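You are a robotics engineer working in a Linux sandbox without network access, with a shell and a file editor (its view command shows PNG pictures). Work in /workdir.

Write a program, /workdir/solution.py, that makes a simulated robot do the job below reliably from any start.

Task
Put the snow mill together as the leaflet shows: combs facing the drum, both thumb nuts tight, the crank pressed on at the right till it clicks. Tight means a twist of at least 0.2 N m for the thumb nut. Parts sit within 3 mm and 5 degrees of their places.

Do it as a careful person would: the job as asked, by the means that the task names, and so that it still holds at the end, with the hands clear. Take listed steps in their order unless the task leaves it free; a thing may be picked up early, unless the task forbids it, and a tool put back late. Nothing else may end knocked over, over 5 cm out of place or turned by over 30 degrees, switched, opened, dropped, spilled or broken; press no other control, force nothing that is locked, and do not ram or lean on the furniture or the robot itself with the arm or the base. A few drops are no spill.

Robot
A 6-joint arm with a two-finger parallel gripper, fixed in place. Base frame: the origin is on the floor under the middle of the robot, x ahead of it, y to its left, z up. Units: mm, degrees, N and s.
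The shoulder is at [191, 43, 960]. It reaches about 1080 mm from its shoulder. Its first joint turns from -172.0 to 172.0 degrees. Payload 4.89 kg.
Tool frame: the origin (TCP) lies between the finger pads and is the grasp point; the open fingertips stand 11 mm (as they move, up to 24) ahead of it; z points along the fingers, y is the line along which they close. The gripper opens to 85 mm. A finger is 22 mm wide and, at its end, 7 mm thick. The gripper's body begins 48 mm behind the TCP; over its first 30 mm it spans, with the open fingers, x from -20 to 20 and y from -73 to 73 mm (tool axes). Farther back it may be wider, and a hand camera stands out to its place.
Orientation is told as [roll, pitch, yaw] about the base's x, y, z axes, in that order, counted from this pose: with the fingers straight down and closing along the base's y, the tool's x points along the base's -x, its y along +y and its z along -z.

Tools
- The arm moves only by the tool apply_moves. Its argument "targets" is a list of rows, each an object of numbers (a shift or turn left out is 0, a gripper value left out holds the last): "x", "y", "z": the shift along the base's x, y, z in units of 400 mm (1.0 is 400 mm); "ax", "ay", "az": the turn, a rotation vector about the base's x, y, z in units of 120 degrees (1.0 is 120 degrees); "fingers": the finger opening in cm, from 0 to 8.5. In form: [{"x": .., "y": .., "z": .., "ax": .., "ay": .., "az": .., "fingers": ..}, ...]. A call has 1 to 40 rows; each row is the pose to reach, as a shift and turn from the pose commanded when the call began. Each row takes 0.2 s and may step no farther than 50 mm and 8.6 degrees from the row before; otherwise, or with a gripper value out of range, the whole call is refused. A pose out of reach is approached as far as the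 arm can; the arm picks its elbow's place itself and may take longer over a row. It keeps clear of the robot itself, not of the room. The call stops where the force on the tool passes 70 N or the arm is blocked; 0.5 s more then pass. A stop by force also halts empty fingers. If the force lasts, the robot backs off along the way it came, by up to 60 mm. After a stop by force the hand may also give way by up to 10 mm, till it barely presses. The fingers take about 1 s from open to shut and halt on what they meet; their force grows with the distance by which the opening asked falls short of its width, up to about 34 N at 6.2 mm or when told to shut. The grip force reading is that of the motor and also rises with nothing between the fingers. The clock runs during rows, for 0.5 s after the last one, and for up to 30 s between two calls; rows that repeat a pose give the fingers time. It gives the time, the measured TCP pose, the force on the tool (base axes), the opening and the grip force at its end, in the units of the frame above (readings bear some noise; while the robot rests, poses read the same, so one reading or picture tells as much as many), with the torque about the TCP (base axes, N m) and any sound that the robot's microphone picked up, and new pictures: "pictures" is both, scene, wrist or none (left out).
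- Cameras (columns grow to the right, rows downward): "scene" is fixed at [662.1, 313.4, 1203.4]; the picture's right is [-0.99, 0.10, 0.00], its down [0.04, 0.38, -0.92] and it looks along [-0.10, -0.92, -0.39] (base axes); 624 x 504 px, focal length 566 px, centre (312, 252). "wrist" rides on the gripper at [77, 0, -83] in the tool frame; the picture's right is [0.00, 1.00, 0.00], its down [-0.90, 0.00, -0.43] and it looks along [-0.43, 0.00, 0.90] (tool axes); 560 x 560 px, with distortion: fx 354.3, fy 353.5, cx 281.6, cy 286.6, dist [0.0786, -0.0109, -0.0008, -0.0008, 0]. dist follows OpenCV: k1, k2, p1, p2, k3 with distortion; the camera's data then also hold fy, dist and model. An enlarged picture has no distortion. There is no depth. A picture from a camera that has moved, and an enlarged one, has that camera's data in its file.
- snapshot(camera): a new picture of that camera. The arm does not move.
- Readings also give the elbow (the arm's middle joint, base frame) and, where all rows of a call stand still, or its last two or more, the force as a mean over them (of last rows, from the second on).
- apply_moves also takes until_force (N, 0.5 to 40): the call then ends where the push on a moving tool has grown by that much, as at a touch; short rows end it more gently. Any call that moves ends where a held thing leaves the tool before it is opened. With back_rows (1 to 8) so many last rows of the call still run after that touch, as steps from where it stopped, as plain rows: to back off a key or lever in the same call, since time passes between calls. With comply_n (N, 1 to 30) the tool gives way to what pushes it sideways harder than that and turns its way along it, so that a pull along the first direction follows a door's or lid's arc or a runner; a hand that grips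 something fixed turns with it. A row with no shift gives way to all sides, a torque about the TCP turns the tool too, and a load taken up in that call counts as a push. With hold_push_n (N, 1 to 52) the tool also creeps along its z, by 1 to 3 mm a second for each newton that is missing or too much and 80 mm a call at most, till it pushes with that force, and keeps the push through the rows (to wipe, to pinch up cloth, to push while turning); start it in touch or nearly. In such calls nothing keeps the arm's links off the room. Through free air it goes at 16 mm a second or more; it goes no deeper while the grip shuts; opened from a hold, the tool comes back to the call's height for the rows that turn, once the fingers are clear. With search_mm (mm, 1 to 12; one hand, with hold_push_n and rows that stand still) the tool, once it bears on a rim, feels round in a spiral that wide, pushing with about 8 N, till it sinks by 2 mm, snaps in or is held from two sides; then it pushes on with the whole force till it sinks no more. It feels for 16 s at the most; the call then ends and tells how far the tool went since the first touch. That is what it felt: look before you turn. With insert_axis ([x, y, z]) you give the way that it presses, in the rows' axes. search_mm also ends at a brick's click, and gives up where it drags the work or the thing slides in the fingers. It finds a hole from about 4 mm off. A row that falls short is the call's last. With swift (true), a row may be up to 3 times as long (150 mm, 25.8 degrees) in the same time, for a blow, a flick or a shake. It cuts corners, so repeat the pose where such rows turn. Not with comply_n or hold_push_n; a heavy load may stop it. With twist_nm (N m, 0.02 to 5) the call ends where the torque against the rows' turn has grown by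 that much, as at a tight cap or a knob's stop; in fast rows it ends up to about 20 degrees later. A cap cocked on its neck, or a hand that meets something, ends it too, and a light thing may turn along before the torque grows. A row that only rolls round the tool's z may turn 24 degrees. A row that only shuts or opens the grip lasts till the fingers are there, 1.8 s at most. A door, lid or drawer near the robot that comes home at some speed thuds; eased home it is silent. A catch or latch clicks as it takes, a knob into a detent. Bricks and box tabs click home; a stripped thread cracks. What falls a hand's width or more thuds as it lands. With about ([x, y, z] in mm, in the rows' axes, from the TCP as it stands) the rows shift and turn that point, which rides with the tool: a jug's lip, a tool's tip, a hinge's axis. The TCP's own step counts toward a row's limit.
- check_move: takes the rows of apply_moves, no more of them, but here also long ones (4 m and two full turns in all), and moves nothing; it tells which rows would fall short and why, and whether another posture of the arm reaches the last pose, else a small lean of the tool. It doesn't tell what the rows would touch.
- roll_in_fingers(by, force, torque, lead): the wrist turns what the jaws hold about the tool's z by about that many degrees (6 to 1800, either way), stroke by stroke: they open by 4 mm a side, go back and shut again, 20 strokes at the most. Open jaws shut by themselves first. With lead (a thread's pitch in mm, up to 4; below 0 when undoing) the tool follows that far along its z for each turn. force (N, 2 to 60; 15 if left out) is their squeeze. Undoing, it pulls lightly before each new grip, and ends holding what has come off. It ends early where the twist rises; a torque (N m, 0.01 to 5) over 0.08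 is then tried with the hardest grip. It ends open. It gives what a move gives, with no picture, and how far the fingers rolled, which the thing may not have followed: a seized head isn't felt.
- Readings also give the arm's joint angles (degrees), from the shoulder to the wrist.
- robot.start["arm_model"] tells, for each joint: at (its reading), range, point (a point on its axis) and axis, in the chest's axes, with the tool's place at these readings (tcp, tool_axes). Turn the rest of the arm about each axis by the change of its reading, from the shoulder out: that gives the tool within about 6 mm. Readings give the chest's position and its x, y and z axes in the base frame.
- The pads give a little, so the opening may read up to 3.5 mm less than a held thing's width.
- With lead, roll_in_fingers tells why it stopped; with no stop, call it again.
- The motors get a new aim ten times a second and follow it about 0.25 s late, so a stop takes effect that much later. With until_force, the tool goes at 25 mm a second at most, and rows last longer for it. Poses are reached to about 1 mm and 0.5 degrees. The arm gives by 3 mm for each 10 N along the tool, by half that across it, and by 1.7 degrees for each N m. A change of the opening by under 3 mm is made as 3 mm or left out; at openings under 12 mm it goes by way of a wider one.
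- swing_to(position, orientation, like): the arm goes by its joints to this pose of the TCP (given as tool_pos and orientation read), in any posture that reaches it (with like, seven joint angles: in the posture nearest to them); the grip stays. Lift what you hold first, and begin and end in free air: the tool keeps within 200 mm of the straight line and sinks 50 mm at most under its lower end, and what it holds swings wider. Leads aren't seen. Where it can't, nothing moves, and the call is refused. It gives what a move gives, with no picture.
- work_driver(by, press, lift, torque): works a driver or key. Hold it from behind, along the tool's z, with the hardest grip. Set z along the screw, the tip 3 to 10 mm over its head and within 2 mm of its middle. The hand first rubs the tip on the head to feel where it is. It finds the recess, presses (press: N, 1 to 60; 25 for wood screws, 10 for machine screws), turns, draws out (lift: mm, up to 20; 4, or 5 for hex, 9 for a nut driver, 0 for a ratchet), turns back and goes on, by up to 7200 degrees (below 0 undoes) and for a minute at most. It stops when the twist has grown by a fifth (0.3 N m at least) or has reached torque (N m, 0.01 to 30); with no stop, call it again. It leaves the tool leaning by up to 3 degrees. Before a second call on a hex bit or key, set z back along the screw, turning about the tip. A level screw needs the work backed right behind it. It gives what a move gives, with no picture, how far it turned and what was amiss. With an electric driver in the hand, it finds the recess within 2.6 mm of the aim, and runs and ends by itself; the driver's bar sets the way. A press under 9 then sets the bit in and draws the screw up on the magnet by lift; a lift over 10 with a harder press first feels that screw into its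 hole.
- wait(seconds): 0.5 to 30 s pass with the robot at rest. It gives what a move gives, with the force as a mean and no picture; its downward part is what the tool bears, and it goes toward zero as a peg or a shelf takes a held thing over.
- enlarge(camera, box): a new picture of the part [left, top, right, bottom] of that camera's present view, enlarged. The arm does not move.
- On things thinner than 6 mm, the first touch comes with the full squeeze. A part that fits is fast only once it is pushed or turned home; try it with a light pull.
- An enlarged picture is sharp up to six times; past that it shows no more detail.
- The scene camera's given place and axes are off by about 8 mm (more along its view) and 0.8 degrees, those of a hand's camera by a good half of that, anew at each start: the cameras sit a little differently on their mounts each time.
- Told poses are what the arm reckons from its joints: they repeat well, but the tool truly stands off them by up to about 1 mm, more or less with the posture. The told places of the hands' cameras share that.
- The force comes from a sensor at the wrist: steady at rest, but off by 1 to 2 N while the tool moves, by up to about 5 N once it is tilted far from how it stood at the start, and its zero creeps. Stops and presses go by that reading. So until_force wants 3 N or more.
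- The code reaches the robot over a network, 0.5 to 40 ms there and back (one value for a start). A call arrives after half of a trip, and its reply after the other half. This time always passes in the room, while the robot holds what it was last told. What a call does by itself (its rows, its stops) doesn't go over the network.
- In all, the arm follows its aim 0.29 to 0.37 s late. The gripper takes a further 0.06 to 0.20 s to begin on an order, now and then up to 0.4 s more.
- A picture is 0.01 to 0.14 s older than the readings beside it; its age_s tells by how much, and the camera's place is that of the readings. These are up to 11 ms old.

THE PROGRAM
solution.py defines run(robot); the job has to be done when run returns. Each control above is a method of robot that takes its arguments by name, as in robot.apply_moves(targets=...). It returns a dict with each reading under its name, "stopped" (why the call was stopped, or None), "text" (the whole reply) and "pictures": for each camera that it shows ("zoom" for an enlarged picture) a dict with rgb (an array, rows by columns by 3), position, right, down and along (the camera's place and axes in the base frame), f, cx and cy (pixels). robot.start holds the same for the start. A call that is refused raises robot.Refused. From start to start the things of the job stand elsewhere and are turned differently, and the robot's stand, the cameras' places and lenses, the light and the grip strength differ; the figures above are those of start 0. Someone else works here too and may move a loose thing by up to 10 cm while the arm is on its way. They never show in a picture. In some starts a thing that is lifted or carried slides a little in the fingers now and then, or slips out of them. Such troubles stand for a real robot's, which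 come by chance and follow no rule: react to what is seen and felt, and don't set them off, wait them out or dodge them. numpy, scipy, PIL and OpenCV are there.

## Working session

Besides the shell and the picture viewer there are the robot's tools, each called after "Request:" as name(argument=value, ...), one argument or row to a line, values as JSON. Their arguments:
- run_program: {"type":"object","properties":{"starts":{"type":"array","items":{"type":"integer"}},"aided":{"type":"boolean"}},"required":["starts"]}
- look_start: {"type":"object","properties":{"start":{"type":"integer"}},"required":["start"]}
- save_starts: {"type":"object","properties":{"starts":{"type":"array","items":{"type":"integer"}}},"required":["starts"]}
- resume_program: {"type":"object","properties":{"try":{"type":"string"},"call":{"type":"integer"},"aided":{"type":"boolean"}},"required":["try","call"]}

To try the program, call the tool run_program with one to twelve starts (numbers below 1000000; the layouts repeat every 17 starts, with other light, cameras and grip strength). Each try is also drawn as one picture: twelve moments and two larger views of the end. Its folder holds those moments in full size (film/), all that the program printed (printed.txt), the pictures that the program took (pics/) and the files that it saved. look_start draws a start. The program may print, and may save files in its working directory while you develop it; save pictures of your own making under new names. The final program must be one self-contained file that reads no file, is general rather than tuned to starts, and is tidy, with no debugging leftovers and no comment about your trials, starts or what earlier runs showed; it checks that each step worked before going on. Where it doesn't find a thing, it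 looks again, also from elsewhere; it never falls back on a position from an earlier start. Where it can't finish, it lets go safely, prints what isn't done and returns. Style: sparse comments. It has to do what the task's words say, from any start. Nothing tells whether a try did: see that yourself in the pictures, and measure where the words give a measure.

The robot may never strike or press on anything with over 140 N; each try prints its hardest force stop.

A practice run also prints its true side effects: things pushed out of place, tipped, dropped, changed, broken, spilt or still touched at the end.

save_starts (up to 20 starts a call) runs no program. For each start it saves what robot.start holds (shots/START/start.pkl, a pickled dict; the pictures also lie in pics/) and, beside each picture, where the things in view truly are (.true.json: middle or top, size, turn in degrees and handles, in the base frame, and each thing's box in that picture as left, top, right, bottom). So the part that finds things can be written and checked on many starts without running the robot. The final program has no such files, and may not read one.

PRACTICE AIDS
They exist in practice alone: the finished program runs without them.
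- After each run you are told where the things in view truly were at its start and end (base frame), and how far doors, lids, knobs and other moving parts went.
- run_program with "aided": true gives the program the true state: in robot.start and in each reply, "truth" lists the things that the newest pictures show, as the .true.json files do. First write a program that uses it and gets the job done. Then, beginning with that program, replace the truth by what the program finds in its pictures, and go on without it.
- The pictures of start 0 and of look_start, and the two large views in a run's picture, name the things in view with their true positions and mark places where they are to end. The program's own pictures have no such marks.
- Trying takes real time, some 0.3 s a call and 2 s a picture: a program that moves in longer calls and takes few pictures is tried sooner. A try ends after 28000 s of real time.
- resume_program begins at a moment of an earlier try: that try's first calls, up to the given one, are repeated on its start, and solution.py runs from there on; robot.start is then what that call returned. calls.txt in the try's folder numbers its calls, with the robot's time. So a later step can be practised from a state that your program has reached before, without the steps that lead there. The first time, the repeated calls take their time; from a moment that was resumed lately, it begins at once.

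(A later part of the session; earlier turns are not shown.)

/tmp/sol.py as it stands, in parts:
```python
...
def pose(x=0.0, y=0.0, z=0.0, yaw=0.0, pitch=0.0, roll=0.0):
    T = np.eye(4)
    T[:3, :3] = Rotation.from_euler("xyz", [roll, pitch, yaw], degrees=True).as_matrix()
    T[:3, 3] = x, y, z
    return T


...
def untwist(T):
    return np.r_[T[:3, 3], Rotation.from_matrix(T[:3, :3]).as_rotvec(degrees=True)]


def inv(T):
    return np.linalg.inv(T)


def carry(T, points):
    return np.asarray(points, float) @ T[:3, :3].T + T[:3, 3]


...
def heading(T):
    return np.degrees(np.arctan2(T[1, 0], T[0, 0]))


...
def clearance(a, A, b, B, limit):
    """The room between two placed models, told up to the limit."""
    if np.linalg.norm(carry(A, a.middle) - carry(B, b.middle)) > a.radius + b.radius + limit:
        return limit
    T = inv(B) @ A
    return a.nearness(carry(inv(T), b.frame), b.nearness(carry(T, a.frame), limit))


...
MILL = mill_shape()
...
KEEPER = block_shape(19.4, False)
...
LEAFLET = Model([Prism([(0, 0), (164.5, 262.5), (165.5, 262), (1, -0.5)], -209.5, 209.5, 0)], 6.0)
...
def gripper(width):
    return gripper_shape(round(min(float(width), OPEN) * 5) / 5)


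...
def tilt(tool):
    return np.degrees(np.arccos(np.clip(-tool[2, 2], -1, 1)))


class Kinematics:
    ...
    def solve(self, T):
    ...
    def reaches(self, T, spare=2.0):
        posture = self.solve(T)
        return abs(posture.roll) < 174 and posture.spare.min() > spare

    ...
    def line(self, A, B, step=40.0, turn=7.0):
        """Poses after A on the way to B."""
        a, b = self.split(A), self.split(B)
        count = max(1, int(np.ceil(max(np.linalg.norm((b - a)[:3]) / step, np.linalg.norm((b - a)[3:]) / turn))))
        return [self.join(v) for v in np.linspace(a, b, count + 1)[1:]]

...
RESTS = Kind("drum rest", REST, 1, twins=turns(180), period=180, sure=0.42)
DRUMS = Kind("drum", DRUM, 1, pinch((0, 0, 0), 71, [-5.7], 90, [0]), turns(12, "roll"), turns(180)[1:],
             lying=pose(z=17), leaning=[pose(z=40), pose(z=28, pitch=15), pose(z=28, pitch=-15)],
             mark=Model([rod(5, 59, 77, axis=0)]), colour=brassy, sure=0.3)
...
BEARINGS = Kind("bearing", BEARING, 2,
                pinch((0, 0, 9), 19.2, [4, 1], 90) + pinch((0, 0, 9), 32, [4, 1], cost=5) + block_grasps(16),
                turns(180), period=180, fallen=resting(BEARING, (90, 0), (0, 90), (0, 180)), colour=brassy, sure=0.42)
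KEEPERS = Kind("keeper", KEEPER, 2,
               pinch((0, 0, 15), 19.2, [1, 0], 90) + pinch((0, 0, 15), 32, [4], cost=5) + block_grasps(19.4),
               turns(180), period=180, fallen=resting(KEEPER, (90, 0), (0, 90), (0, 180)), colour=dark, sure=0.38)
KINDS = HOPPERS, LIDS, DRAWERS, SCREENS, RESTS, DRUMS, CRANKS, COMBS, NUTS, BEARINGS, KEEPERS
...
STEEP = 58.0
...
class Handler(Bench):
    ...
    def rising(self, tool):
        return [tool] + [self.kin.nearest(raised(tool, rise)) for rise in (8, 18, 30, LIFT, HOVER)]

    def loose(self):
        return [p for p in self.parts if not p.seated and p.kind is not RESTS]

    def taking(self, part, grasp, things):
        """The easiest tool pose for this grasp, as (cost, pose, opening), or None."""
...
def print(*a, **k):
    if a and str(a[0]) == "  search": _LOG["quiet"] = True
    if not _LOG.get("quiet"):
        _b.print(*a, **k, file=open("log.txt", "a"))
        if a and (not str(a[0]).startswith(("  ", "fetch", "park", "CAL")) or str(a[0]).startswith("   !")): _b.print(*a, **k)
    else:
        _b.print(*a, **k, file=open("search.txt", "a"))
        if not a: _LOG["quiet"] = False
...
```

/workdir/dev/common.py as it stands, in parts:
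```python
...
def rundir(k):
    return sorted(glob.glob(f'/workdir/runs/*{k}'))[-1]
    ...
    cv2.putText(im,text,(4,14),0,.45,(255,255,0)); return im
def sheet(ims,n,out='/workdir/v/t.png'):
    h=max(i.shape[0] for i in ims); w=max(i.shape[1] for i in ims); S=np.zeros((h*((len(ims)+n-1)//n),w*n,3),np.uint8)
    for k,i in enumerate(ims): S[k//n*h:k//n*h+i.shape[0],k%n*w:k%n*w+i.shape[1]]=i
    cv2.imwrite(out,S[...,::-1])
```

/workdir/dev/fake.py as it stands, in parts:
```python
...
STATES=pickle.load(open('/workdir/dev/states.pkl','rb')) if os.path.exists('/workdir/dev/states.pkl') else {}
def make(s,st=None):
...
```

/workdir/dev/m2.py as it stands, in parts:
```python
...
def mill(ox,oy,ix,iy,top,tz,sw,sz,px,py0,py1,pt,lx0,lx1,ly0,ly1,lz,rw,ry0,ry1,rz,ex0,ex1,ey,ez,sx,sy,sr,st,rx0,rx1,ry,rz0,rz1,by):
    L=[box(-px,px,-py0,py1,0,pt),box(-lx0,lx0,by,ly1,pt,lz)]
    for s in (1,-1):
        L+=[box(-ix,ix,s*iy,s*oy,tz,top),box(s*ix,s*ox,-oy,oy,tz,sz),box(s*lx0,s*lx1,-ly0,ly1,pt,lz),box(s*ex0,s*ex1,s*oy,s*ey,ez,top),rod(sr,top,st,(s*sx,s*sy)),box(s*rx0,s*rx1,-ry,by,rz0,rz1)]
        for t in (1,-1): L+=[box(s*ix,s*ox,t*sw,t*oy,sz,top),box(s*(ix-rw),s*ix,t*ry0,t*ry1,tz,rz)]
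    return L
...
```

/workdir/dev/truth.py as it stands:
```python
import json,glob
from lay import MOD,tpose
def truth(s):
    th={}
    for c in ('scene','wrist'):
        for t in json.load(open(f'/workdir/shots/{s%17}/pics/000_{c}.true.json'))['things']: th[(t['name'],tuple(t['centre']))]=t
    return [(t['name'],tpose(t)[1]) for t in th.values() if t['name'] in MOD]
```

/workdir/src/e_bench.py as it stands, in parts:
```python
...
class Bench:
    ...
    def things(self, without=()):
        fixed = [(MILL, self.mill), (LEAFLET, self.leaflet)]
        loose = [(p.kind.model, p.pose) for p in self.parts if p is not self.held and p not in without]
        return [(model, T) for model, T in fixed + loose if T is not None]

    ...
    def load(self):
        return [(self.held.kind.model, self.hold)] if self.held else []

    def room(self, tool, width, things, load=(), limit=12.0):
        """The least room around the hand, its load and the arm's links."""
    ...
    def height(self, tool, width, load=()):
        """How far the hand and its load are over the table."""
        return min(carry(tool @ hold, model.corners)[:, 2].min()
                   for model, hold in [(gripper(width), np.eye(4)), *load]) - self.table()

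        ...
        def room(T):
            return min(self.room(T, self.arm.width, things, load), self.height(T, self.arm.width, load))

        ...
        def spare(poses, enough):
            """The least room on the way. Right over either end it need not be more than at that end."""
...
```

Request:
run_program(
  starts=[46,52,53,55,57,60,64,65,67],
)

```text
start 46: the program ran to its end; ended at 1660 s after 1048 calls; force stops 0; side effects: none; picture: runs/029_start46/film.png
truly, at the start (base frame, mm): snow screen middle [809.0, -345.0, 751.0], turned 44.0 degrees; snow drawer middle [913.0, -446.0, 766.0], turned -134.0 degrees; brass bearing middle [861.0, -297.0, 748.0], turned 44.0 degrees; bearing keeper middle [821.0, -541.0, 750.0], turned 11.0 degrees; steel comb middle [562.0, -376.0, 770.0], turned 12.0 degrees; brass bearing middle [777.0, -434.0, 748.0], turned 37.0 degrees; bearing keeper middle [735.0, -476.0, 750.0], turned -128.0 degrees; steel comb middle [505.0, -499.0, 770.0], turned 125.0 degrees; toothed drum middle [350.0, -562.0, 773.0], turned 137.0 degrees; mill hopper middle [576.0, -744.0, 765.0], turned 33.0 degrees; hopper lid middle [362.0, -692.0, 756.0], turned -123.0 degrees; thumb nut middle [641.0, -424.0, 749.0], turned -85.0 degrees; thumb nut middle [580.0, -461.0, 749.0], turned -129.0 degrees; mill crank middle [465.0, -586.0, 751.0], turned -128.0 degrees
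truly, at the end (base frame, mm): snow screen middle [653.0, -566.0, 817.0], turned -135.0 degrees; snow drawer middle [654.0, -570.0, 772.0], turned -135.0 degrees; brass bearing middle [694.0, -543.0, 832.0], turned 45.0 degrees; bearing keeper middle [694.0, -543.0, 850.0], turned 45.0 degrees; toothed drum middle [656.0, -581.0, 840.0], turned 135.0 degrees; mill hopper middle [661.0, -576.0, 885.0], turned 45.0 degrees; hopper lid middle [661.0, -576.0, 918.0], turned -135.0 degrees; thumb nut middle [633.0, -494.0, 873.0], turned -104.0 degrees; thumb nut middle [689.0, -658.0, 873.0], turned -138.0 degrees; mill crank middle [599.0, -642.0, 808.0], turned -45.0 degrees; leaflet middle [856.0, -793.0, 873.0], turned -136.0 degrees
   ! the hopper is not where the fingers went for it (call 533, view 60)
cpu 42

start 52: the program ran to its end; ended at 1417 s after 840 calls; force stops 0; side effects: none; picture: runs/029_start52/film.png
truly, at the start (base frame, mm): snow screen middle [354.0, -430.0, 751.0], turned 109.0 degrees; snow drawer middle [492.0, -709.0, 766.0], turned 38.0 degrees; brass bearing middle [490.0, -468.0, 748.0], turned 45.0 degrees; bearing keeper middle [564.0, -632.0, 750.0], turned -43.0 degrees; steel comb middle [239.0, -531.0, 770.0], turned -124.0 degrees; brass bearing middle [256.0, -703.0, 748.0], turned -77.0 degrees; bearing keeper middle [588.0, -495.0, 750.0], turned 91.0 degrees; steel comb middle [154.0, -601.0, 770.0], turned -131.0 degrees; toothed drum middle [27.0, -672.0, 773.0], turned 128.0 degrees; mill hopper middle [269.0, -848.0, 765.0], turned -50.0 degrees; hopper lid middle [84.0, -767.0, 756.0], turned 151.0 degrees; thumb nut middle [454.0, -577.0, 749.0], turned -179.0 degrees; thumb nut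 middle [419.0, -517.0, 749.0], turned 113.0 degrees; mill crank middle [166.0, -684.0, 751.0], turned -137.0 degrees
truly, at the end (base frame, mm): snow screen middle [370.0, -638.0, 817.0], turned -135.0 degrees; snow drawer middle [372.0, -640.0, 772.0], turned -135.0 degrees; bearing keeper middle [411.0, -614.0, 850.0], turned 45.0 degrees; brass bearing middle [411.0, -614.0, 832.0], turned -135.0 degrees; toothed drum middle [373.0, -653.0, 840.0], turned 135.0 degrees; mill hopper middle [378.0, -646.0, 885.0], turned 45.0 degrees; hopper lid middle [378.0, -647.0, 918.0], turned 135.0 degrees; thumb nut middle [350.0, -565.0, 873.0], turned -144.0 degrees; thumb nut middle [407.0, -729.0, 873.0], turned 103.0 degrees; mill crank middle [316.0, -713.0, 808.0], turned -45.0 degrees; leaflet middle [593.0, -862.0, 873.0], turned -135.0 degrees
cpu 35

start 53: the program ran to its end; ended at 1537 s after 912 calls; force stops 0; side effects: none; picture: runs/029_start53/film.png
truly, at the start (base frame, mm): snow screen middle [556.0, -205.0, 751.0], turned -46.0 degrees; snow drawer middle [684.0, -353.0, 766.0], turned 18.0 degrees; brass bearing middle [298.0, -414.0, 748.0], turned 21.0 degrees; bearing keeper middle [603.0, -425.0, 750.0], turned -49.0 degrees; steel comb middle [445.0, -351.0, 770.0], turned -31.0 degrees; brass bearing middle [631.0, -239.0, 748.0], turned 152.0 degrees; bearing keeper middle [494.0, -291.0, 750.0], turned -47.0 degrees; steel comb middle [357.0, -375.0, 770.0], turned -11.0 degrees; toothed drum middle [129.0, -581.0, 773.0], turned 129.0 degrees; mill hopper middle [367.0, -799.0, 765.0], turned -61.0 degrees; hopper lid middle [252.0, -697.0, 756.0], turned -138.0 degrees; thumb nut middle [417.0,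 -424.0, 749.0], turned 77.0 degrees; thumb nut middle [372.0, -488.0, 749.0], turned -3.0 degrees; mill crank middle [358.0, -614.0, 751.0], turned -132.0 degrees; drum rest middle [135.0, -574.0, 757.0], turned -141.0 degrees; leaflet middle [706.0, -645.0, 873.0], turned -143.0 degrees
truly, at the end (base frame, mm): snow screen middle [476.0, -532.0, 817.0], turned -135.0 degrees; snow drawer middle [478.0, -534.0, 772.0], turned -135.0 degrees; brass bearing middle [452.0, -574.0, 832.0], turned -135.0 degrees; bearing keeper middle [452.0, -574.0, 850.0], turned 45.0 degrees; toothed drum middle [479.0, -547.0, 840.0], turned 135.0 degrees; mill hopper middle [484.0, -541.0, 885.0], turned 45.0 degrees; hopper lid middle [484.0, -540.0, 918.0], turned -135.0 degrees; thumb nut middle [456.0, -459.0, 873.0], turned 164.0 degrees; thumb nut middle [513.0, -623.0, 873.0], turned -14.0 degrees; mill crank middle [421.0, -606.0, 808.0], turned -44.0 degrees; leaflet middle [706.0, -645.0, 873.0], turned -143.0 degrees
   ! the arm stopped short: stopped in row 12: the held thing left the tool; the commanded pose is now the measured one (call 803, view 72)
   ! the crank slipped out of the fingers (call 803, view 72)
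cpu 48

start 55: the program ran to its end; ended at 1683 s after 1057 calls; force stops 0; side effects: none; picture: runs/029_start55/film.png
truly, at the start (base frame, mm): snow screen middle [620.0, -495.0, 751.0], turned -127.0 degrees; snow drawer middle [736.0, -613.0, 766.0], turned -147.0 degrees; brass bearing middle [590.0, -335.0, 748.0], turned -126.0 degrees; bearing keeper middle [572.0, -569.0, 750.0], turned 144.0 degrees; steel comb middle [424.0, -531.0, 770.0], turned -132.0 degrees; brass bearing middle [666.0, -354.0, 748.0], turned -98.0 degrees; bearing keeper middle [842.0, -485.0, 750.0], turned 52.0 degrees; steel comb middle [346.0, -612.0, 770.0], turned -135.0 degrees; toothed drum middle [218.0, -720.0, 773.0], turned 129.0 degrees; mill hopper middle [435.0, -913.0, 765.0], turned -50.0 degrees; hopper lid middle [289.0, -837.0, 756.0], turned 44.0 degrees; thumb nut middle [512.0, -513.0, 749.0], turned -29.0 degrees; thumb nut middle [426.0, -590.0, 749.0], turned 43.0 degrees; mill crank middle [375.0, -756.0, 751.0], turned -130.0 degrees
truly, at the end (base frame, mm): snow screen middle [546.0, -673.0, 817.0], turned -135.0 degrees; snow drawer middle [547.0, -676.0, 772.0], turned -135.0 degrees; brass bearing middle [523.0, -715.0, 832.0], turned -135.0 degrees; bearing keeper middle [523.0, -715.0, 850.0], turned 45.0 degrees; toothed drum middle [549.0, -688.0, 840.0], turned 135.0 degrees; mill hopper middle [555.0, -682.0, 885.0], turned -135.0 degrees; hopper lid middle [554.0, -682.0, 918.0], turned 45.0 degrees; thumb nut middle [583.0, -765.0, 873.0], turned -63.0 degrees; thumb nut middle [527.0, -600.0, 873.0], turned 32.0 degrees; mill crank middle [491.0, -747.0, 808.0], turned -43.0 degrees; leaflet middle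 [774.0, -835.0, 873.0], turned -132.0 degrees
   ! the crank was missed by the fingers (call 951, view 74)
   ! the arm stopped short: out of reach (call 952, view 74)
cpu 43

start 57: the program ran to its end; ended at 1495 s after 870 calls; force stops 0; side effects: none; picture: runs/029_start57/film.png
truly, at the start (base frame, mm): snow screen middle [689.0, -215.0, 751.0], turned 110.0 degrees; snow drawer middle [845.0, -313.0, 766.0], turned 24.0 degrees; brass bearing middle [380.0, -316.0, 748.0], turned -39.0 degrees; bearing keeper middle [510.0, -537.0, 750.0], turned -17.0 degrees; steel comb middle [539.0, -163.0, 770.0], turned 145.0 degrees; brass bearing middle [668.0, -573.0, 748.0], turned 174.0 degrees; bearing keeper middle [778.0, -417.0, 750.0], turned -51.0 degrees; steel comb middle [475.0, -312.0, 770.0], turned -53.0 degrees; toothed drum middle [269.0, -449.0, 773.0], turned 126.0 degrees; mill hopper middle [450.0, -673.0, 765.0], turned 26.0 degrees; hopper lid middle [323.0, -529.0, 756.0], turned -134.0 degrees; thumb nut middle [550.0, -264.0, 749.0], turned -41.0 degrees; thumb nut middle [456.0, -392.0, 749.0], turned 49.0 degrees; mill crank middle [408.0, -452.0, 751.0], turned -129.0 degrees
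truly, at the end (base frame, mm): snow screen middle [582.0, -425.0, 817.0], turned -135.0 degrees; snow drawer middle [583.0, -428.0, 772.0], turned -135.0 degrees; bearing keeper middle [623.0, -402.0, 850.0], turned -135.0 degrees; brass bearing middle [624.0, -402.0, 832.0], turned -135.0 degrees; toothed drum middle [585.0, -441.0, 840.0], turned 135.0 degrees; mill hopper middle [590.0, -435.0, 885.0], turned 45.0 degrees; hopper lid middle [590.0, -435.0, 918.0], turned -135.0 degrees; thumb nut middle [562.0, -353.0, 873.0], turned -74.0 degrees; thumb nut middle [619.0, -517.0, 873.0], turned 29.0 degrees; mill crank middle [527.0, -500.0, 808.0], turned -44.0 degrees; leaflet middle [805.0, -650.0, 873.0], turned -135.0 degrees
truly, parts that move: light switch rocker turns from -7 (shut) to 7 (open) degrees: 7 at the start, 7 to 7 on the way, 7 at the end
   ! the bearing was missed by the fingers (call 224, view 35)
cpu 60

start 60: the program ran to its end; ended at 797 s after 506 calls; force stops 0; side effects: none; picture: runs/029_start60/film.png
truly, at the start (base frame, mm): snow screen middle [346.0, -304.0, 751.0], turned 2.0 degrees; snow drawer middle [439.0, -409.0, 766.0], turned -36.0 degrees; brass bearing middle [308.0, -426.0, 748.0], turned 70.0 degrees; bearing keeper middle [449.0, -592.0, 750.0], turned 42.0 degrees; steel comb middle [213.0, -377.0, 770.0], turned -161.0 degrees; brass bearing middle [360.0, -462.0, 748.0], turned 6.0 degrees; bearing keeper middle [378.0, -647.0, 750.0], turned 124.0 degrees; steel comb middle [115.0, -471.0, 770.0], turned 118.0 degrees; toothed drum middle [38.0, -555.0, 773.0], turned 134.0 degrees; mill hopper middle [226.0, -788.0, 765.0], turned -131.0 degrees; hopper lid middle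 [48.0, -713.0, 756.0], turned -117.0 degrees; thumb nut middle [200.0, -503.0, 749.0], turned 50.0 degrees; thumb nut middle [164.0, -648.0, 749.0], turned -126.0 degrees; mill crank middle [114.0, -585.0, 751.0], turned -133.0 degrees; turntable platter middle [608.0, -226.0, 756.0], turned 45.0 degrees
truly, at the end (base frame, mm): snow screen middle [299.0, -568.0, 817.0], turned -135.0 degrees; snow drawer middle [301.0, -569.0, 772.0], turned -135.0 degrees; brass bearing middle [340.0, -544.0, 832.0], turned 45.0 degrees; bearing keeper middle [275.0, -609.0, 850.0], turned 45.0 degrees; steel comb middle [291.0, -560.0, 848.0], turned -135.0 degrees; brass bearing middle [275.0, -609.0, 832.0], turned 45.0 degrees; bearing keeper middle [378.0, -647.0, 750.0], turned 124.0 degrees; steel comb middle [323.0, -593.0, 848.0], turned 45.0 degrees; toothed drum middle [301.0, -583.0, 840.0], turned 135.0 degrees; mill hopper middle [226.0, -788.0, 765.0], turned -131.0 degrees; hopper lid middle [48.0, -713.0, 756.0], turned -117.0 degrees; thumb nut middle [421.0, -519.0, 749.0], turned 68.0 degrees; thumb nut middle [164.0, -648.0, 749.0], turned -126.0 degrees; mill crank middle [114.0, -585.0, 751.0], turned -133.0 degrees; leaflet middle [559.0, -700.0, 873.0], turned -139.0 degrees; drum rest middle [44.0, -549.0, 757.0], turned -136.0 degrees
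truly, parts that move: light switch rocker turns from -7 (shut) to 7 (open) degrees: 7 at the start, 7 to 7 on the way, 7 at the end
   ! no way to bring the keeper to the mill (call 405, view 51)
   ! no way to bring the keeper to the mill (call 414, view 53)
   ! no way to bring the keeper to the mill (call 423, view 55)
   ! no way to bring the keeper to the mill (call 432, view 57)
   ! no way to bring the keeper to the mill (call 441, view 59)
   ! no way to bring the keeper to the mill (call 450, view 61)
   ! no way to bring the keeper to the mill (call 459, view 63)
   ! no way to bring the keeper to the mill (call 468, view 65)
   ! no way to bring the keeper to the mill (call 477, view 67)
   ! no way to bring the keeper to the mill (call 486, view 69)
   ! no way to bring the keeper to the mill (call 495, view 71)
   ! no way to bring the keeper to the mill (call 504, view 73)
FAILED Stuck(Failed('no way to bring the keeper to the mill')) [('_nattempt', 2027), ('attempt', 1920)]
Stopped: no way to bring the keeper to the mill. Not fitted: left keeper, hopper, back thumb nut, front thumb nut, crank, lid
cpu 169

start 64: the program ran to its end; ended at 1401 s after 808 calls; force stops 0; side effects: none; picture: runs/029_start64/film.png
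truly, at the start (base frame, mm): snow screen middle [575.0, -222.0, 751.0], turned -51.0 degrees; snow drawer middle [777.0, -376.0, 766.0], turned -50.0 degrees; brass bearing middle [643.0, -383.0, 748.0], turned 139.0 degrees; bearing keeper middle [543.0, -316.0, 750.0], turned -144.0 degrees; steel comb middle [514.0, -355.0, 770.0], turned 132.0 degrees; brass bearing middle [591.0, -360.0, 748.0], turned -31.0 degrees; bearing keeper middle [385.0, -428.0, 750.0], turned -158.0 degrees; steel comb middle [441.0, -368.0, 770.0], turned 133.0 degrees; toothed drum middle [219.0, -577.0, 773.0], turned 127.0 degrees; mill hopper middle [443.0, -713.0, 765.0], turned 140.0 degrees; hopper lid middle [269.0, -657.0, 756.0], turned -130.0 degrees; thumb nut middle [649.0, -443.0, 749.0], turned -130.0 degrees; thumb nut middle [438.0, -451.0, 749.0], turned -46.0 degrees; mill crank middle [382.0, -579.0, 751.0], turned -117.0 degrees
truly, at the end (base frame, mm): snow screen middle [547.0, -532.0, 817.0], turned -135.0 degrees; snow drawer middle [548.0, -534.0, 772.0], turned -135.0 degrees; brass bearing middle [588.0, -508.0, 832.0], turned -135.0 degrees; bearing keeper middle [588.0, -508.0, 850.0], turned -135.0 degrees; toothed drum middle [549.0, -547.0, 840.0], turned 135.0 degrees; mill hopper middle [555.0, -541.0, 885.0], turned -135.0 degrees; hopper lid middle [555.0, -540.0, 918.0], turned -135.0 degrees; thumb nut middle [527.0, -459.0, 873.0], turned -173.0 degrees; thumb nut middle [583.0, -623.0, 873.0], turned -61.0 degrees; mill crank middle [491.0, -606.0, 808.0], turned -44.0 degrees; leaflet middle [799.0, -639.0, 873.0], turned -132.0 degrees
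truly, parts that move: light switch rocker turns from -7 (shut) to 7 (open) degrees: 7 at the start, 7 to 7 on the way, 7 at the end
cpu 43

start 65: the program ran to its end; ended at 1475 s after 865 calls; force stops 0; side effects: none; picture: runs/029_start65/film.png
truly, at the start (base frame, mm): snow screen middle [596.0, -368.0, 751.0], turned 44.0 degrees; snow drawer middle [760.0, -447.0, 766.0], turned 40.0 degrees; brass bearing middle [521.0, -265.0, 748.0], turned 107.0 degrees; bearing keeper middle [568.0, -464.0, 750.0], turned -160.0 degrees; steel comb middle [399.0, -462.0, 770.0], turned 145.0 degrees; brass bearing middle [439.0, -347.0, 748.0], turned -41.0 degrees; bearing keeper middle [611.0, -205.0, 750.0], turned 53.0 degrees; steel comb middle [260.0, -520.0, 770.0], turned 142.0 degrees; toothed drum middle [172.0, -620.0, 773.0], turned 151.0 degrees; mill hopper middle [420.0, -769.0, 765.0], turned 77.0 degrees; hopper lid middle [242.0, -700.0, 756.0], turned -122.0 degrees; thumb nut middle [430.0, -427.0, 749.0], turned 135.0 degrees; thumb nut middle [361.0, -504.0, 749.0], turned 107.0 degrees; mill crank middle [340.0, -630.0, 751.0], turned -139.0 degrees
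truly, at the end (base frame, mm): snow screen middle [511.0, -567.0, 817.0], turned -135.0 degrees; snow drawer middle [513.0, -569.0, 772.0], turned -135.0 degrees; bearing keeper middle [552.0, -544.0, 850.0], turned -135.0 degrees; brass bearing middle [553.0, -544.0, 832.0], turned 45.0 degrees; toothed drum middle [514.0, -582.0, 840.0], turned 135.0 degrees; mill hopper middle [519.0, -576.0, 885.0], turned 45.0 degrees; hopper lid middle [520.0, -576.0, 918.0], turned -135.0 degrees; thumb nut middle [491.0, -494.0, 873.0], turned 120.0 degrees; thumb nut middle [548.0, -658.0, 873.0], turned 93.0 degrees; mill crank middle [455.0, -641.0, 808.0], turned -44.0 degrees; leaflet middle [734.0, -791.0, 873.0], turned -135.0 degrees
cpu 68

start 67: the program ran to its end; ended at 1399 s after 847 calls; force stops 0; side effects: none; picture: runs/029_start67/film.png
truly, at the start (base frame, mm): snow screen middle [532.0, -250.0, 751.0], turned -118.0 degrees; snow drawer middle [630.0, -522.0, 766.0], turned -36.0 degrees; brass bearing middle [505.0, -687.0, 748.0], turned 121.0 degrees; bearing keeper middle [630.0, -393.0, 750.0], turned -174.0 degrees; steel comb middle [431.0, -384.0, 770.0], turned -75.0 degrees; brass bearing middle [531.0, -465.0, 748.0], turned -136.0 degrees; bearing keeper middle [734.0, -478.0, 750.0], turned 111.0 degrees; steel comb middle [248.0, -444.0, 770.0], turned 16.0 degrees; toothed drum middle [175.0, -549.0, 773.0], turned 137.0 degrees; mill hopper middle [337.0, -799.0, 765.0], turned 90.0 degrees; hopper lid middle [170.0, -696.0, 756.0], turned -97.0 degrees; thumb nut middle [312.0, -476.0, 749.0], turned -47.0 degrees; thumb nut middle [334.0, -531.0, 749.0], turned 15.0 degrees; mill crank middle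 [262.0, -609.0, 751.0], turned -116.0 degrees; drum rest middle [180.0, -542.0, 757.0], turned -133.0 degrees
truly, at the end (base frame, mm): snow screen middle [441.0, -567.0, 817.0], turned -135.0 degrees; snow drawer middle [441.0, -570.0, 772.0], turned -135.0 degrees; brass bearing middle [482.0, -543.0, 832.0], turned -135.0 degrees; bearing keeper middle [482.0, -543.0, 850.0], turned -135.0 degrees; toothed drum middle [443.0, -581.0, 840.0], turned 135.0 degrees; mill hopper middle [449.0, -576.0, 885.0], turned 45.0 degrees; hopper lid middle [449.0, -575.0, 918.0], turned -45.0 degrees; thumb nut middle [477.0, -658.0, 873.0], turned -78.0 degrees; thumb nut middle [421.0, -494.0, 873.0], turned 31.0 degrees; mill crank middle [385.0, -640.0, 808.0], turned 130.0 degrees; leaflet middle [738.0, -682.0, 873.0], turned -133.0 degrees; drum rest middle [180.0, -542.0, 757.0], turned -133.0 degrees
truly, parts that move: light switch rocker turns from -7 (shut) to 7 (open) degrees: 7 at the start, 7 to 7 on the way, 7 at the end
   ! the bearing lies otherwise than thought (call 276, view 36)
cpu 41
```

```bash
cd /workdir; grep -v "^  review" runs/029_start60/log.txt | sed -n '/== step 7/,/call 414/p' | cut -c1-200; grep "^park\|^fetch" runs/029_start60/log.txt; echo ------46; grep -B8 -A16 "not where" runs/029_start46/log.txt | cut -c1-220; echo ------55;  grep -B8 -A16 "was missed" runs/029_start55/log.txt | cut -c1-220; echo ------57; grep -B6 -A12 "was missed" runs/029_start57/log.txt | cut -c1-220
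```

```text
  == step 7 call 368 view 47
fetch keeper 0.1 0 35.2
  locate keeper 0.58 [-0.1  -0.03  0.14 -0.   -0.    0.  ]
  grip keeper 19.2 19.2 [ 0.7  0.7 -0.3]
  regard [0.32 0.56 0.5 ] [-0.14 -0.06 -0.09  0.03  0.28 -0.05] [ 0.31 -0.17 -0.46]
  mill [-0.19  0.12  0.01 -0.03  0.01  0.04] 0.66
  lower [0. 0.] [ 0.49  0.03  4.85  0.04 -0.04  0.02]
  confirm keeper [ 0.29 -0.35 -0.01 -0.09  0.12  0.19] 0.9 0.56
  == step 8 call 405 view 51
   ! no way to bring the keeper to the mill (call 405, view 51)
   ! no way to bring the keeper to the mill (call 414, view 53)
park thumb nut [-120.   40.    0.    0.    0.    0.] 1.4
fetch drawer 1.0 0 28
fetch screen 0.9 0 27.2
fetch bearing 4.1 12 35.2
fetch bearing 8.1 24 35.2
fetch comb 0.2 0 20
fetch comb 0.4 0 20
fetch drum 0.2 0 85.0
fetch keeper 0.1 0 35.2
------46
  regard [0.32 0.56 0.5 ] [-0.17 -0.02 -0.51  0.09  0.23 -0.06] [-0.29  0.06  0.59]
  mill [ 0.02  0.2   0.49 -0.03  0.02 -0.05] 0.8
  lower [0. 0.] [ 0.45  0.33 16.91 -0.04 -0.09 -0.09]
  lower [-0.55  0.  ] [-0.52  0.24  4.91  0.06 -0.09  0.11]
  confirm keeper [ 0.54 -0.13  0.22  0.08 -0.05  0.14] 0.75 0.47
  == step 9 call 511 view 59
fetch hopper 0.0 0 85.0
  locate hopper 0.74 [ 0.35  0.31 -0.49  0.02  0.01 -0.09]
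   ! the hopper is not where the fingers went for it (call 533, view 60)
  review lid 0.91 [-0.06 -1.04  0.25  0.   -0.   -0.19]
  review crank 0.66 [ 1.73  0.    0.26 -0.    0.   -0.04]
fetch hopper 0.0 0 85.0
  locate hopper 0.74 [-0.01 -0.11 -0.08  0.01  0.   -0.12]
  grip hopper 78.0 78 [-0.6  1.   0.8]
  regard [0.42 0.84 0.75] [-0.12  0.08 -0.19 -0.23 -0.01 -0.1 ] [-0.63  0.2  -1.32]
  mill [-0.09 -0.17 -0.05  0.    0.    0.02] 0.86
  lower [0. 0.] [ 0.21  0.19  0.62 -0.07  0.05  0.18]
  confirm hopper [ 0.48 -0.11 -0.32  0.09 -0.17  0.36] 0.87 0.76
  == step 10 call 597 view 70
fetch thumb nut 1.4 4 43.2
  locate thumb nut 0.79 [ 0.71 -0.6  -0.11 -0.01  0.    3.65]
  grip thumb nut 24.8 27.2 [-0.3  0.2  0.5]
  regard [0.49 0.64 0.61] [-0.44 -0.03 -0.08  0.08  0.09  0.  ] [-0.49  0.21 -0.19]
  mill [-0.   -0.06  0.03 -0.   -0.    0.06] 0.7
  lower [0. 0.] [ 0.11 -0.18  6.99 -0.09 -0.15 -0.17]
------55
  stroke 44 2127 [-0.7  0.5  0.6] [0.01, 0.0, -0.11] 25.1
   ~ 1508.5 928 {'stopped': 'stopped in row 27: the torque grew by the amount asked; the commanded pose is now the measured one'}
  stroke 114 2163 [-1.   0.   0.3] [0.09, 0.05, -0.27] 24.8
  confirm thumb nut [-0.14  0.59  0.57 -0.26 -0.03  0.03] 0.93 0.82
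  == step 12 call 933 view 73
fetch crank 2.8 3 85.0
  locate crank 0.51 [-0.23 -0.47 -0.06  0.02 -0.01  0.38]
  grip crank 0.0 82.8 [-3.7 -5.3 12.4]
   ! the crank was missed by the fingers (call 951, view 74)
   ! the arm stopped short: out of reach (call 952, view 74)
  review lid 0.9 [ 0.08 -0.19  0.28  0.   -0.    0.14]
  review drum rest 0.56 [-0.97  0.95  0.18  0.   -0.   -0.36]
fetch crank 5.8 3 85.0
  locate crank 0.51 [-0.19 -0.2   0.   -0.01  0.01 -0.3 ]
  grip crank 82.9 82.8 [0.1 0.3 1.7]
  regard [0.37 0.68 0.59] [-0.8   0.12 -0.04  0.02 -0.76 -0.11] [ 0.1  -0.45 -1.3 ]
  mill [-0.39 -0.05 -0.23  0.03  0.    0.02] 0.67
  crank [0. 0.] [66.35  0.38 99.66 10.14  0.12  0.04]
   ~ 1620.0 1006 {'heard': 'snap'}
  press 8 [59.38 -0.08 99.72  9.94 -0.11 -0.25] snap
  hangs [ 59.8   0.  100.  -89.   -0.    0. ] 0.4939067686370942
  confirm crank [-0.06  0.01 -0.26 -0.28 -0.39 -0.13] 0.71 0.49
  == step 13 call 1018 view 85
fetch lid 0.0 0 37.6
  locate lid 0.88 [ 0.32  0.39 -0.12 -0.    0.01  0.05]
------57
  slid 0 0 1.5
  push 15 0.08820921967254902 [-1.2  1.7 -0.4]
  == step 2 call 206 view 34
fetch bearing 0.1 0 35.2
  locate bearing 0.53 [-0.08  0.33  0.15  0.    0.    0.42]
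  grip bearing 0.0 19.2 [-0.1  0.3 -0.7]
   ! the bearing was missed by the fingers (call 224, view 35)
  review keeper 0.58 [-0.44  0.73 -0.14  0.   -0.    0.21]
  review keeper 0.69 [ 0.24  0.29  0.07 -0.    0.    0.02]
fetch bearing 0.2 0 35.2
  locate bearing 0.56 [0.31 0.61 0.14 0.   0.   0.05]
  grip bearing 19.2 19.2 [ 0.2  0.5 -0.1]
  regard [0.36 0.61 0.55] [-0.21  0.01 -0.19 -0.1   0.42  0.  ] [-0.3   0.06 -0.74]
  mill [-0.28  0.02  0.22 -0.01 -0.    0.06] 0.75
  lower [0. 0.] [-0.36  0.07  0.1   0.06 -0.01  0.14]
  confirm bearing [-0.67 -0.17  0.83 -0.12 -0.08  0.26] 0.92 0.48
  == step 3 call 289 view 45
park bearing [-140.   40.    0.    0.    0.   90.] 13.4
  locate bearing 0.69 [-0.03 -0.08  0.16 -0.   -0.   -0.04]
```

```bash
cd /workdir/dev; sed -n 948,956p ../runs/029_start55/calls.txt | cut -c1-250; cat > t23.py <<'E'
from fake import *
L=pickle.load(open(rundir('029_start60')+'/log.pkl','rb'))
for st in (STATES[9],L['states'][8]):
    j=make(9,st); print('mill',untwist(j.mill),'leaf',untwist(inv(j.mill)@j.leaflet))
    p=max((p for p in j.loose() if p.kind is KEEPERS),key=lambda p:carry(inv(j.mill),p.pose[:3,3])[1]); print(untwist(inv(j.mill)@p.pose))
    for k,g in enumerate(KEEPERS.grasps):
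        for tw in KEEPERS.twins:
            T=p.pose@tw@inv(g.hold)
            if tilt(T)<STEEP:
                o=g.width+8; r=[min(j.room(U,o,[t],limit=9) for U in j.rising(T)) for t in j.things([p])]
                if min(r)>-3 and j.kin.reaches(T,-5): print('  ',k,round(tilt(T)),g.width,g.cost,'reach',j.kin.solve(T).spare.round(),round(j.kin.solve(T).roll),'h',round(j.height(T,g.width),1),'mill/leaf',np.round(r[:2],1),'rest',round(min(r[2:]),1),'own',round(min(clearance(gripper(o),U,KEEPER,p.pose,2) for U in j.rising(T)),1), j.taking(p,g,j.things([p])) is not None)
E
./py t23.py
```

```text
948 1536.1 s apply_moves
949 1536.9 s apply_moves
950 1539.2 s apply_moves
951 1542.1 s apply_moves
952 1543.2 s apply_moves
953 1544.8 s apply_moves
954 1545.9 s apply_moves
955 1546.0 s check_move
956 1548.5 s apply_moves
mill [ 307.73 -576.36  739.62    0.05   -0.01 -135.01] leaf [-101.39  171.76   -1.53   -0.35    0.45   -3.68]
[-88.84 111.62   0.44   0.    -0.    -3.2 ]
   1 24 19.2 0.0 reach [100. 542. 674.] 165 h 11.2 mill/leaf [ 9.  -0.5] rest 9 own 2 False
   2 12 19.2 0.0 reach [273. 369. 457.] -21 h 12.8 mill/leaf [7. 9.] rest 9 own 2 True
   2 12 19.2 0.0 reach [159. 483. 601.] 162 h 12.8 mill/leaf [9 9] rest 9 own 2 True
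   3 0 19.2 0.0 reach [218. 424. 528.] -19 h 14.5 mill/leaf [9 9] rest 9 own 2 True
   3 0 19.2 0.0 reach [218. 424. 528.] 161 h 14.5 mill/leaf [9 9] rest 9 own 2 True
   4 12 19.2 0.0 reach [159. 483. 601.] -18 h 12.8 mill/leaf [9 9] rest 9 own 2 True
   4 12 19.2 0.0 reach [273. 369. 457.] 159 h 12.8 mill/leaf [7. 9.] rest 9 own 2 True
   5 24 19.2 0.0 reach [100. 542. 674.] -15 h 11.2 mill/leaf [9 9] rest 9 own 2 True
   8 24 19.2 0.0 reach [100. 542. 674.] 165 h 11.2 mill/leaf [ 9.  -0.5] rest 9 own 2 False
   9 12 19.2 0.0 reach [159. 483. 601.] 162 h 12.8 mill/leaf [9 9] rest 9 own 2 True
   9 12 19.2 0.0 reach [273. 369. 457.] -21 h 12.8 mill/leaf [7. 9.] rest 9 own 2 True
   10 0 19.2 0.0 reach [218. 424. 528.] 161 h 14.5 mill/leaf [9 9] rest 9 own 2 True
   10 0 19.2 0.0 reach [218. 424. 528.] -19 h 14.5 mill/leaf [9 9] rest 9 own 2 True
   11 12 19.2 0.0 reach [273. 369. 457.] 159 h 12.8 mill/leaf [7. 9.] rest 9 own 2 True
   11 12 19.2 0.0 reach [159. 483. 601.] -18 h 12.8 mill/leaf [9 9] rest 9 own 2 True
   12 24 19.2 0.0 reach [100. 542. 674.] -15 h 11.2 mill/leaf [9 9] rest 9 own 2 True
   15 24 19.2 1.5 reach [322. 320. 392.] -21 h 12.1 mill/leaf [-2.8  9. ] rest 9 own 2 False
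   15 24 19.2 1.5 reach [100. 542. 674.] 165 h 12.1 mill/leaf [ 9.  -0.5] rest 9 own 2 False
   16 12 19.2 1.5 reach [273. 369. 457.] -21 h 13.8 mill/leaf [7.9 9. ] rest 9 own 2 True
   16 12 19.2 1.5 reach [159. 483. 601.] 162 h 13.8 mill/leaf [9 9] rest 9 own 2 True
   17 0 19.2 1.5 reach [218. 424. 528.] -19 h 15.5 mill/leaf [9 9] rest 9 own 2 True
   17 0 19.2 1.5 reach [218. 424. 528.] 161 h 15.5 mill/leaf [9 9] rest 9 own 2 True
   18 12 19.2 1.5 reach [159. 483. 601.] -18 h 13.8 mill/leaf [9 9] rest 9 own 2 True
   18 12 19.2 1.5 reach [273. 369. 457.] 159 h 13.8 mill/leaf [7.9 9. ] rest 9 own 2 True
   19 24 19.2 1.5 reach [100. 542. 674.] -15 h 12.1 mill/leaf [9 9] rest 9 own 2 True
   19 24 19.2 1.5 reach [322. 320. 392.] 159 h 12.1 mill/leaf [-2.8  9. ] rest 9 own 2 True
   22 24 19.2 1.5 reach [100. 542. 674.] 165 h 12.1 mill/leaf [ 9.  -0.5] rest 9 own 2 False
   22 24 19.2 1.5 reach [322. 320. 392.] -21 h 12.1 mill/leaf [-2.8  9. ] rest 9 own 2 False
   23 12 19.2 1.5 reach [159. 483. 601.] 162 h 13.8 mill/leaf [9 9] rest 9 own 2 True
   23 12 19.2 1.5 reach [273. 369. 457.] -21 h 13.8 mill/leaf [7.9 9. ] rest 9 own 2 True
   24 0 19.2 1.5 reach [218. 424. 528.] 161 h 15.5 mill/leaf [9 9] rest 9 own 2 True
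   24 0 19.2 1.5 reach [218. 424. 528.] -19 h 15.5 mill/leaf [9 9] rest 9 own 2 True
   25 12 19.2 1.5 reach [273. 369. 457.] 159 h 13.8 mill/leaf [7.9 9. ] rest 9 own 2 True
   25 12 19.2 1.5 reach [159. 483. 601.] -18 h 13.8 mill/leaf [9 9] rest 9 own 2 True
   26 24 19.2 1.5 reach [322. 320. 392.] 159 h 12.1 mill/leaf [-2.8  9. ] rest 9 own 2 True
   26 24 19.2 1.5 reach [100. 542. 674.] -15 h 12.1 mill/leaf [9 9] rest 9 own 2 True
   28 36 32 5.0 reach [226. 415. 673.] 81 h 7.3 mill/leaf [9 9] rest 9 own 2 True
   29 24 32 5.0 reach [228. 414. 624.] 78 h 8.4 mill/leaf [9 9] rest 9 own 2 True
   30 12 32 5.0 reach [225. 417. 574.] 75 h 9.8 mill/leaf [9 9] rest 9 own 2 True
   30 12 32 5.0 reach [207. 435. 486.] -114 h 9.8 mill/leaf [-0.5  9. ] rest 9 own 2 True
   31 0 32 5.0 reach [218. 424. 528.] 71 h 11.5 mill/leaf [9 9] rest 9 own 2 True
   31 0 32 5.0 reach [218. 424. 528.] -109 h 11.5 mill/leaf [9 9] rest 9 own 2 True
   32 12 32 5.0 reach [207. 435. 486.] 66 h 9.8 mill/leaf [-0.4  9. ] rest 9 own 2 True
   32 12 32 5.0 reach [225. 417. 574.] -105 h 9.8 mill/leaf [9 9] rest 9 own 2 True
   33 24 32 5.0 reach [228. 414. 624.] -102 h 8.4 mill/leaf [9 9] rest 9 own 2 True
   34 36 32 5.0 reach [226. 415. 673.] -99 h 7.3 mill/leaf [9 9] rest 9 own 2 True
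   35 36 32 5.0 reach [226. 415. 673.] 81 h 7.3 mill/leaf [9 9] rest 9 own 2 True
   36 24 32 5.0 reach [228. 414. 624.] 78 h 8.4 mill/leaf [9 9] rest 9 own 2 True
   37 12 32 5.0 reach [207. 435. 486.] -114 h 9.8 mill/leaf [-0.5  9. ] rest 9 own 2 True
   37 12 32 5.0 reach [225. 417. 574.] 75 h 9.8 mill/leaf [9 9] rest 9 own 2 True
   38 0 32 5.0 reach [218. 424. 528.] -109 h 11.5 mill/leaf [9 9] rest 9 own 2 True
   38 0 32 5.0 reach [218. 424. 528.] 71 h 11.5 mill/leaf [9 9] rest 9 own 2 True
   39 12 32 5.0 reach [225. 417. 574.] -105 h 9.8 mill/leaf [9 9] rest 9 own 2 True
   39 12 32 5.0 reach [207. 435. 486.] 66 h 9.8 mill/leaf [-0.4  9. ] rest 9 own 2 True
   40 24 32 5.0 reach [228. 414. 624.] -102 h 8.4 mill/leaf [9 9] rest 9 own 2 True
   41 36 32 5.0 reach [226. 415. 673.] -99 h 7.3 mill/leaf [9 9] rest 9 own 2 True
   104 45 32 9.0 reach [223. 419. 709.] 84 h 2.1 mill/leaf [9 9] rest 9 own 2 True
   105 45 32 9.0 reach [223. 419. 709.] -96 h 2.1 mill/leaf [9 9] rest 9 own 2 True
   118 45 32 9.0 reach [223. 419. 709.] 84 h 2.1 mill/leaf [9 9] rest 9 own 2 True
   119 45 32 9.0 reach [223. 419. 709.] -96 h 2.1 mill/leaf [9 9] rest 9 own 2 True
   132 45 32 10.5 reach [223. 419. 712.] 84 h 4.2 mill/leaf [9 9] rest 9 own 2 True
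   133 45 32 10.5 reach [223. 419. 712.] -96 h 4.2 mill/leaf [9 9] rest 9 own 2 True
   146 45 32 10.5 reach [223. 419. 712.] 84 h 4.2 mill/leaf [9 9] rest 9 own 2 True
   147 45 32 10.5 reach [223. 419. 712.] -96 h 4.2 mill/leaf [9 9] rest 9 own 2 True
mill [ 307.1  -576.73  739.24    0.01   -0.02 -135.01] leaf [-101.21  171.53   -1.33   -0.41    0.52   -3.7 ]
[ 0.03 99.85  0.02  0.   -0.   78.82]
   0 36 19.2 0.0 reach [212. 430. 602.] 83 h 9.2 mill/leaf [-2.3  9. ] rest 7.4 own 2 False
   6 36 19.2 0.0 reach [212. 430. 602.] -97 h 9.2 mill/leaf [-2.3  9. ] rest 7.4 own 2 False
   7 36 19.2 0.0 reach [212. 430. 602.] 83 h 9.2 mill/leaf [-2.3  9. ] rest 7.4 own 2 False
   13 36 19.2 0.0 reach [212. 430. 602.] -97 h 9.2 mill/leaf [-2.3  9. ] rest 7.4 own 2 False
   14 36 19.2 1.5 reach [212. 430. 603.] 83 h 10.0 mill/leaf [-2.1  9. ] rest 7.5 own 2 False
   20 36 19.2 1.5 reach [212. 430. 603.] -97 h 10.0 mill/leaf [-2.1  9. ] rest 7.5 own 2 False
   21 36 19.2 1.5 reach [212. 430. 603.] 83 h 10.0 mill/leaf [-2.1  9. ] rest 7.5 own 2 False
   27 36 19.2 1.5 reach [212. 430. 603.] -97 h 10.0 mill/leaf [-2.1  9. ] rest 7.5 own 2 False
   28 36 32 5.0 reach [ 33. 609. 644.] 168 h 6.8 mill/leaf [ 4.6 -2.1] rest 9 own 2 False
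   29 24 32 5.0 reach [ 90. 552. 582.] 165 h 7.9 mill/leaf [ 1.2 -0.5] rest 9 own 2 False
   33 24 32 5.0 reach [ 90. 552. 582.] -15 h 7.9 mill/leaf [1.2 9. ] rest 9 own 2 False
   34 36 32 5.0 reach [ 33. 609. 644.] -12 h 6.8 mill/leaf [ 4.6 -2.1] rest 9 own 2 False
   35 36 32 5.0 reach [ 33. 609. 644.] 168 h 6.8 mill/leaf [ 4.6 -2.1] rest 9 own 2 False
   36 24 32 5.0 reach [ 90. 552. 582.] 165 h 7.9 mill/leaf [ 1.2 -0.5] rest 9 own 2 False
   40 24 32 5.0 reach [ 90. 552. 582.] -15 h 7.9 mill/leaf [1.2 9. ] rest 9 own 2 False
   41 36 32 5.0 reach [ 33. 609. 644.] -12 h 6.8 mill/leaf [ 4.6 -2.1] rest 9 own 2 False
   48 45 19.2 9.0 reach [208. 434. 637.] 85 h 1.6 mill/leaf [0.8 9. ] rest 1.3 own 2 False
   49 45 19.2 9.0 reach [208. 434. 637.] -95 h 1.6 mill/leaf [0.8 9. ] rest 1.3 own 2 False
   62 45 19.2 9.0 reach [208. 434. 637.] 85 h 1.6 mill/leaf [0.8 9. ] rest 1.3 own 2 False
   63 45 19.2 9.0 reach [208. 434. 637.] -95 h 1.6 mill/leaf [0.8 9. ] rest 1.3 own 2 False
   76 45 19.2 10.5 reach [208. 434. 639.] 85 h 3.7 mill/leaf [1.9 9. ] rest 3.7 own 2 False
   77 45 19.2 10.5 reach [208. 434. 639.] -95 h 3.7 mill/leaf [1.9 9. ] rest 3.7 own 2 False
   90 45 19.2 10.5 reach [208. 434. 639.] 85 h 3.7 mill/leaf [1.9 9. ] rest 3.7 own 2 False
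   91 45 19.2 10.5 reach [208. 434. 639.] -95 h 3.7 mill/leaf [1.9 9. ] rest 3.7 own 2 False
```

View /workdir/runs/029_start60/film.png

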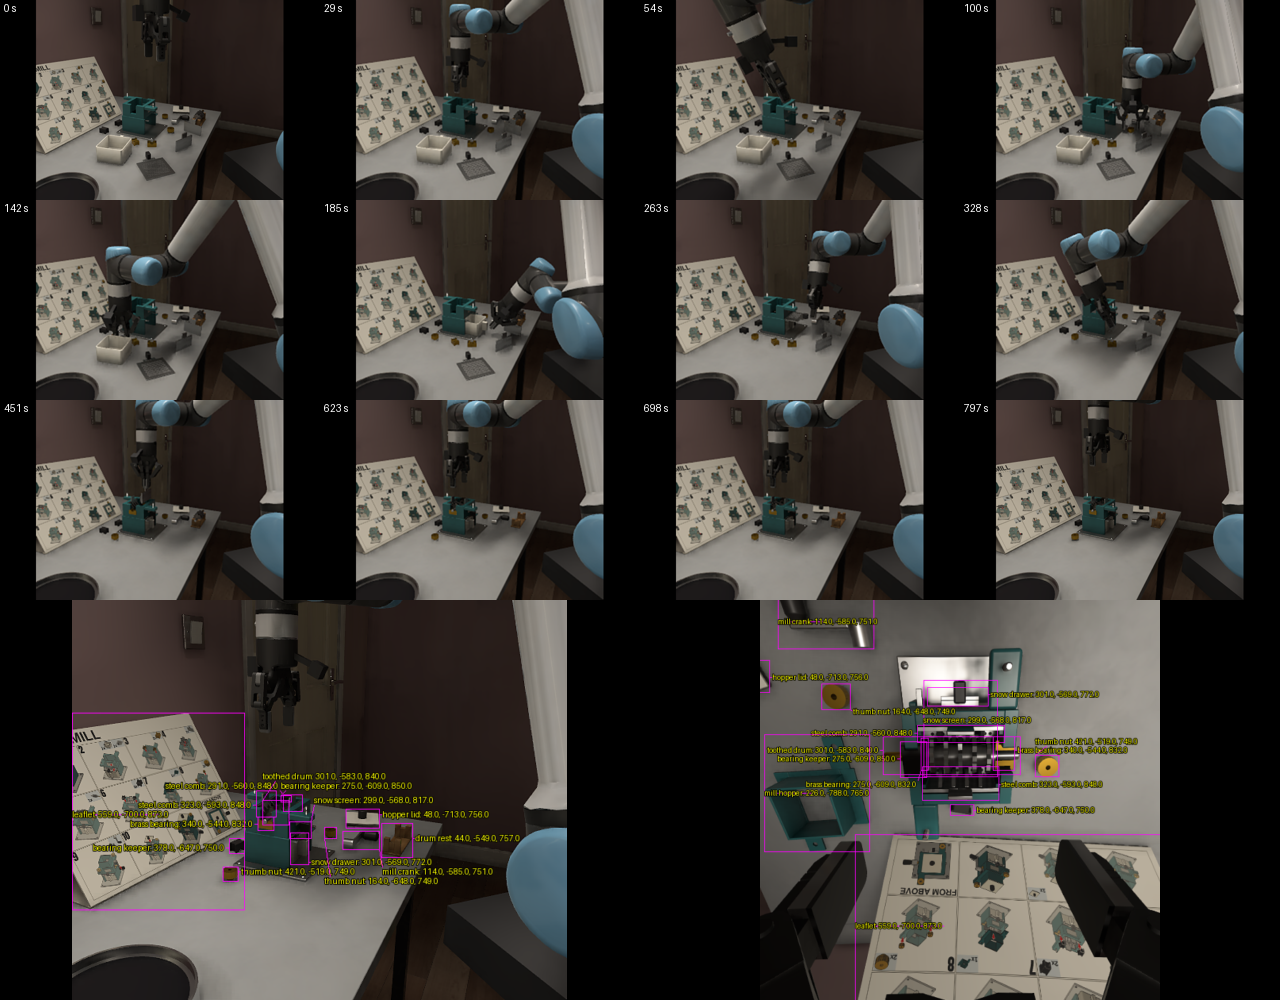

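```bash
cd /workdir/dev; cat > lay.py <<'E'
from fake import *
print(sorted(STATES))
im=np.full((900,1500,3),255,np.uint8); P=lambda p:(int(760+p[0]*1.6),int(430-p[1]*1.6))
col=dict(zip(KINDS,[(0,150,150),(0,0,0),(200,200,0),(120,120,120),(150,80,0),(255,0,255),(0,0,255),(0,180,0),(255,120,0),(255,0,0),(60,0,120)]))
mins=[]
for s in range(17):
    j=make(s); 
    for p in j.parts:
        c=carry(inv(j.mill)@p.pose,p.kind.model.corners)[:,:2]; cv2.polylines(im,[cv2.convexHull(np.int32([P(q) for q in c]))],True,col[p.kind],1)
    T=inv(j.mill)@j.leaflet; cv2.line(im,P(carry(T,[-209,0,0])),P(carry(T,[209,0,0])),(180,180,180))
    small=[p for p in j.parts if p.kind in (BEARINGS,KEEPERS)]
    cl=min(clearance(p.kind.model,p.pose,q.kind.model,q.pose,99) for p in j.parts for q in j.parts if p is not q and {p.kind,q.kind}!={DRUMS,RESTS})
    print(s,'mill',j.mill[:2,3].round(),round(heading(j.mill)),'foot',carry(inv(j.mill),j.kin.foot).round(),'leaf',untwist(T)[[0,1,5]].round(),'min gap',round(cl),'to mill',round(min(clearance(p.kind.model,p.pose,MILL,j.mill,99) for p in j.parts)),'to leaf',round(min(clearance(p.kind.model,p.pose,LEAFLET,j.leaflet,99) for p in j.parts)))
for s in MILL.solids: cv2.polylines(im,[cv2.convexHull(np.int32([P(q) for q in s.corners]))],True,(0,100,100),2)
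for k,(kind,c) in enumerate(col.items()): cv2.putText(im,kind.name,(10,20+18*k),0,.55,c)
cv2.imwrite('/workdir/v/t.png',im[...,::-1])
E
./py lay.py
```

```text
Traceback (most recent call last):
  File "/workdir/dev/lay.py", line 1, in <module>
    from fake import *
  File "/workdir/dev/fake.py", line 4, in <module>
    from truth import truth
  File "/workdir/dev/truth.py", line 2, in <module>
    from lay import MOD,tpose
  File "/workdir/dev/lay.py", line 2, in <module>
    print(sorted(STATES))
                 ^^^^^^
NameError: name 'STATES' is not defined
```

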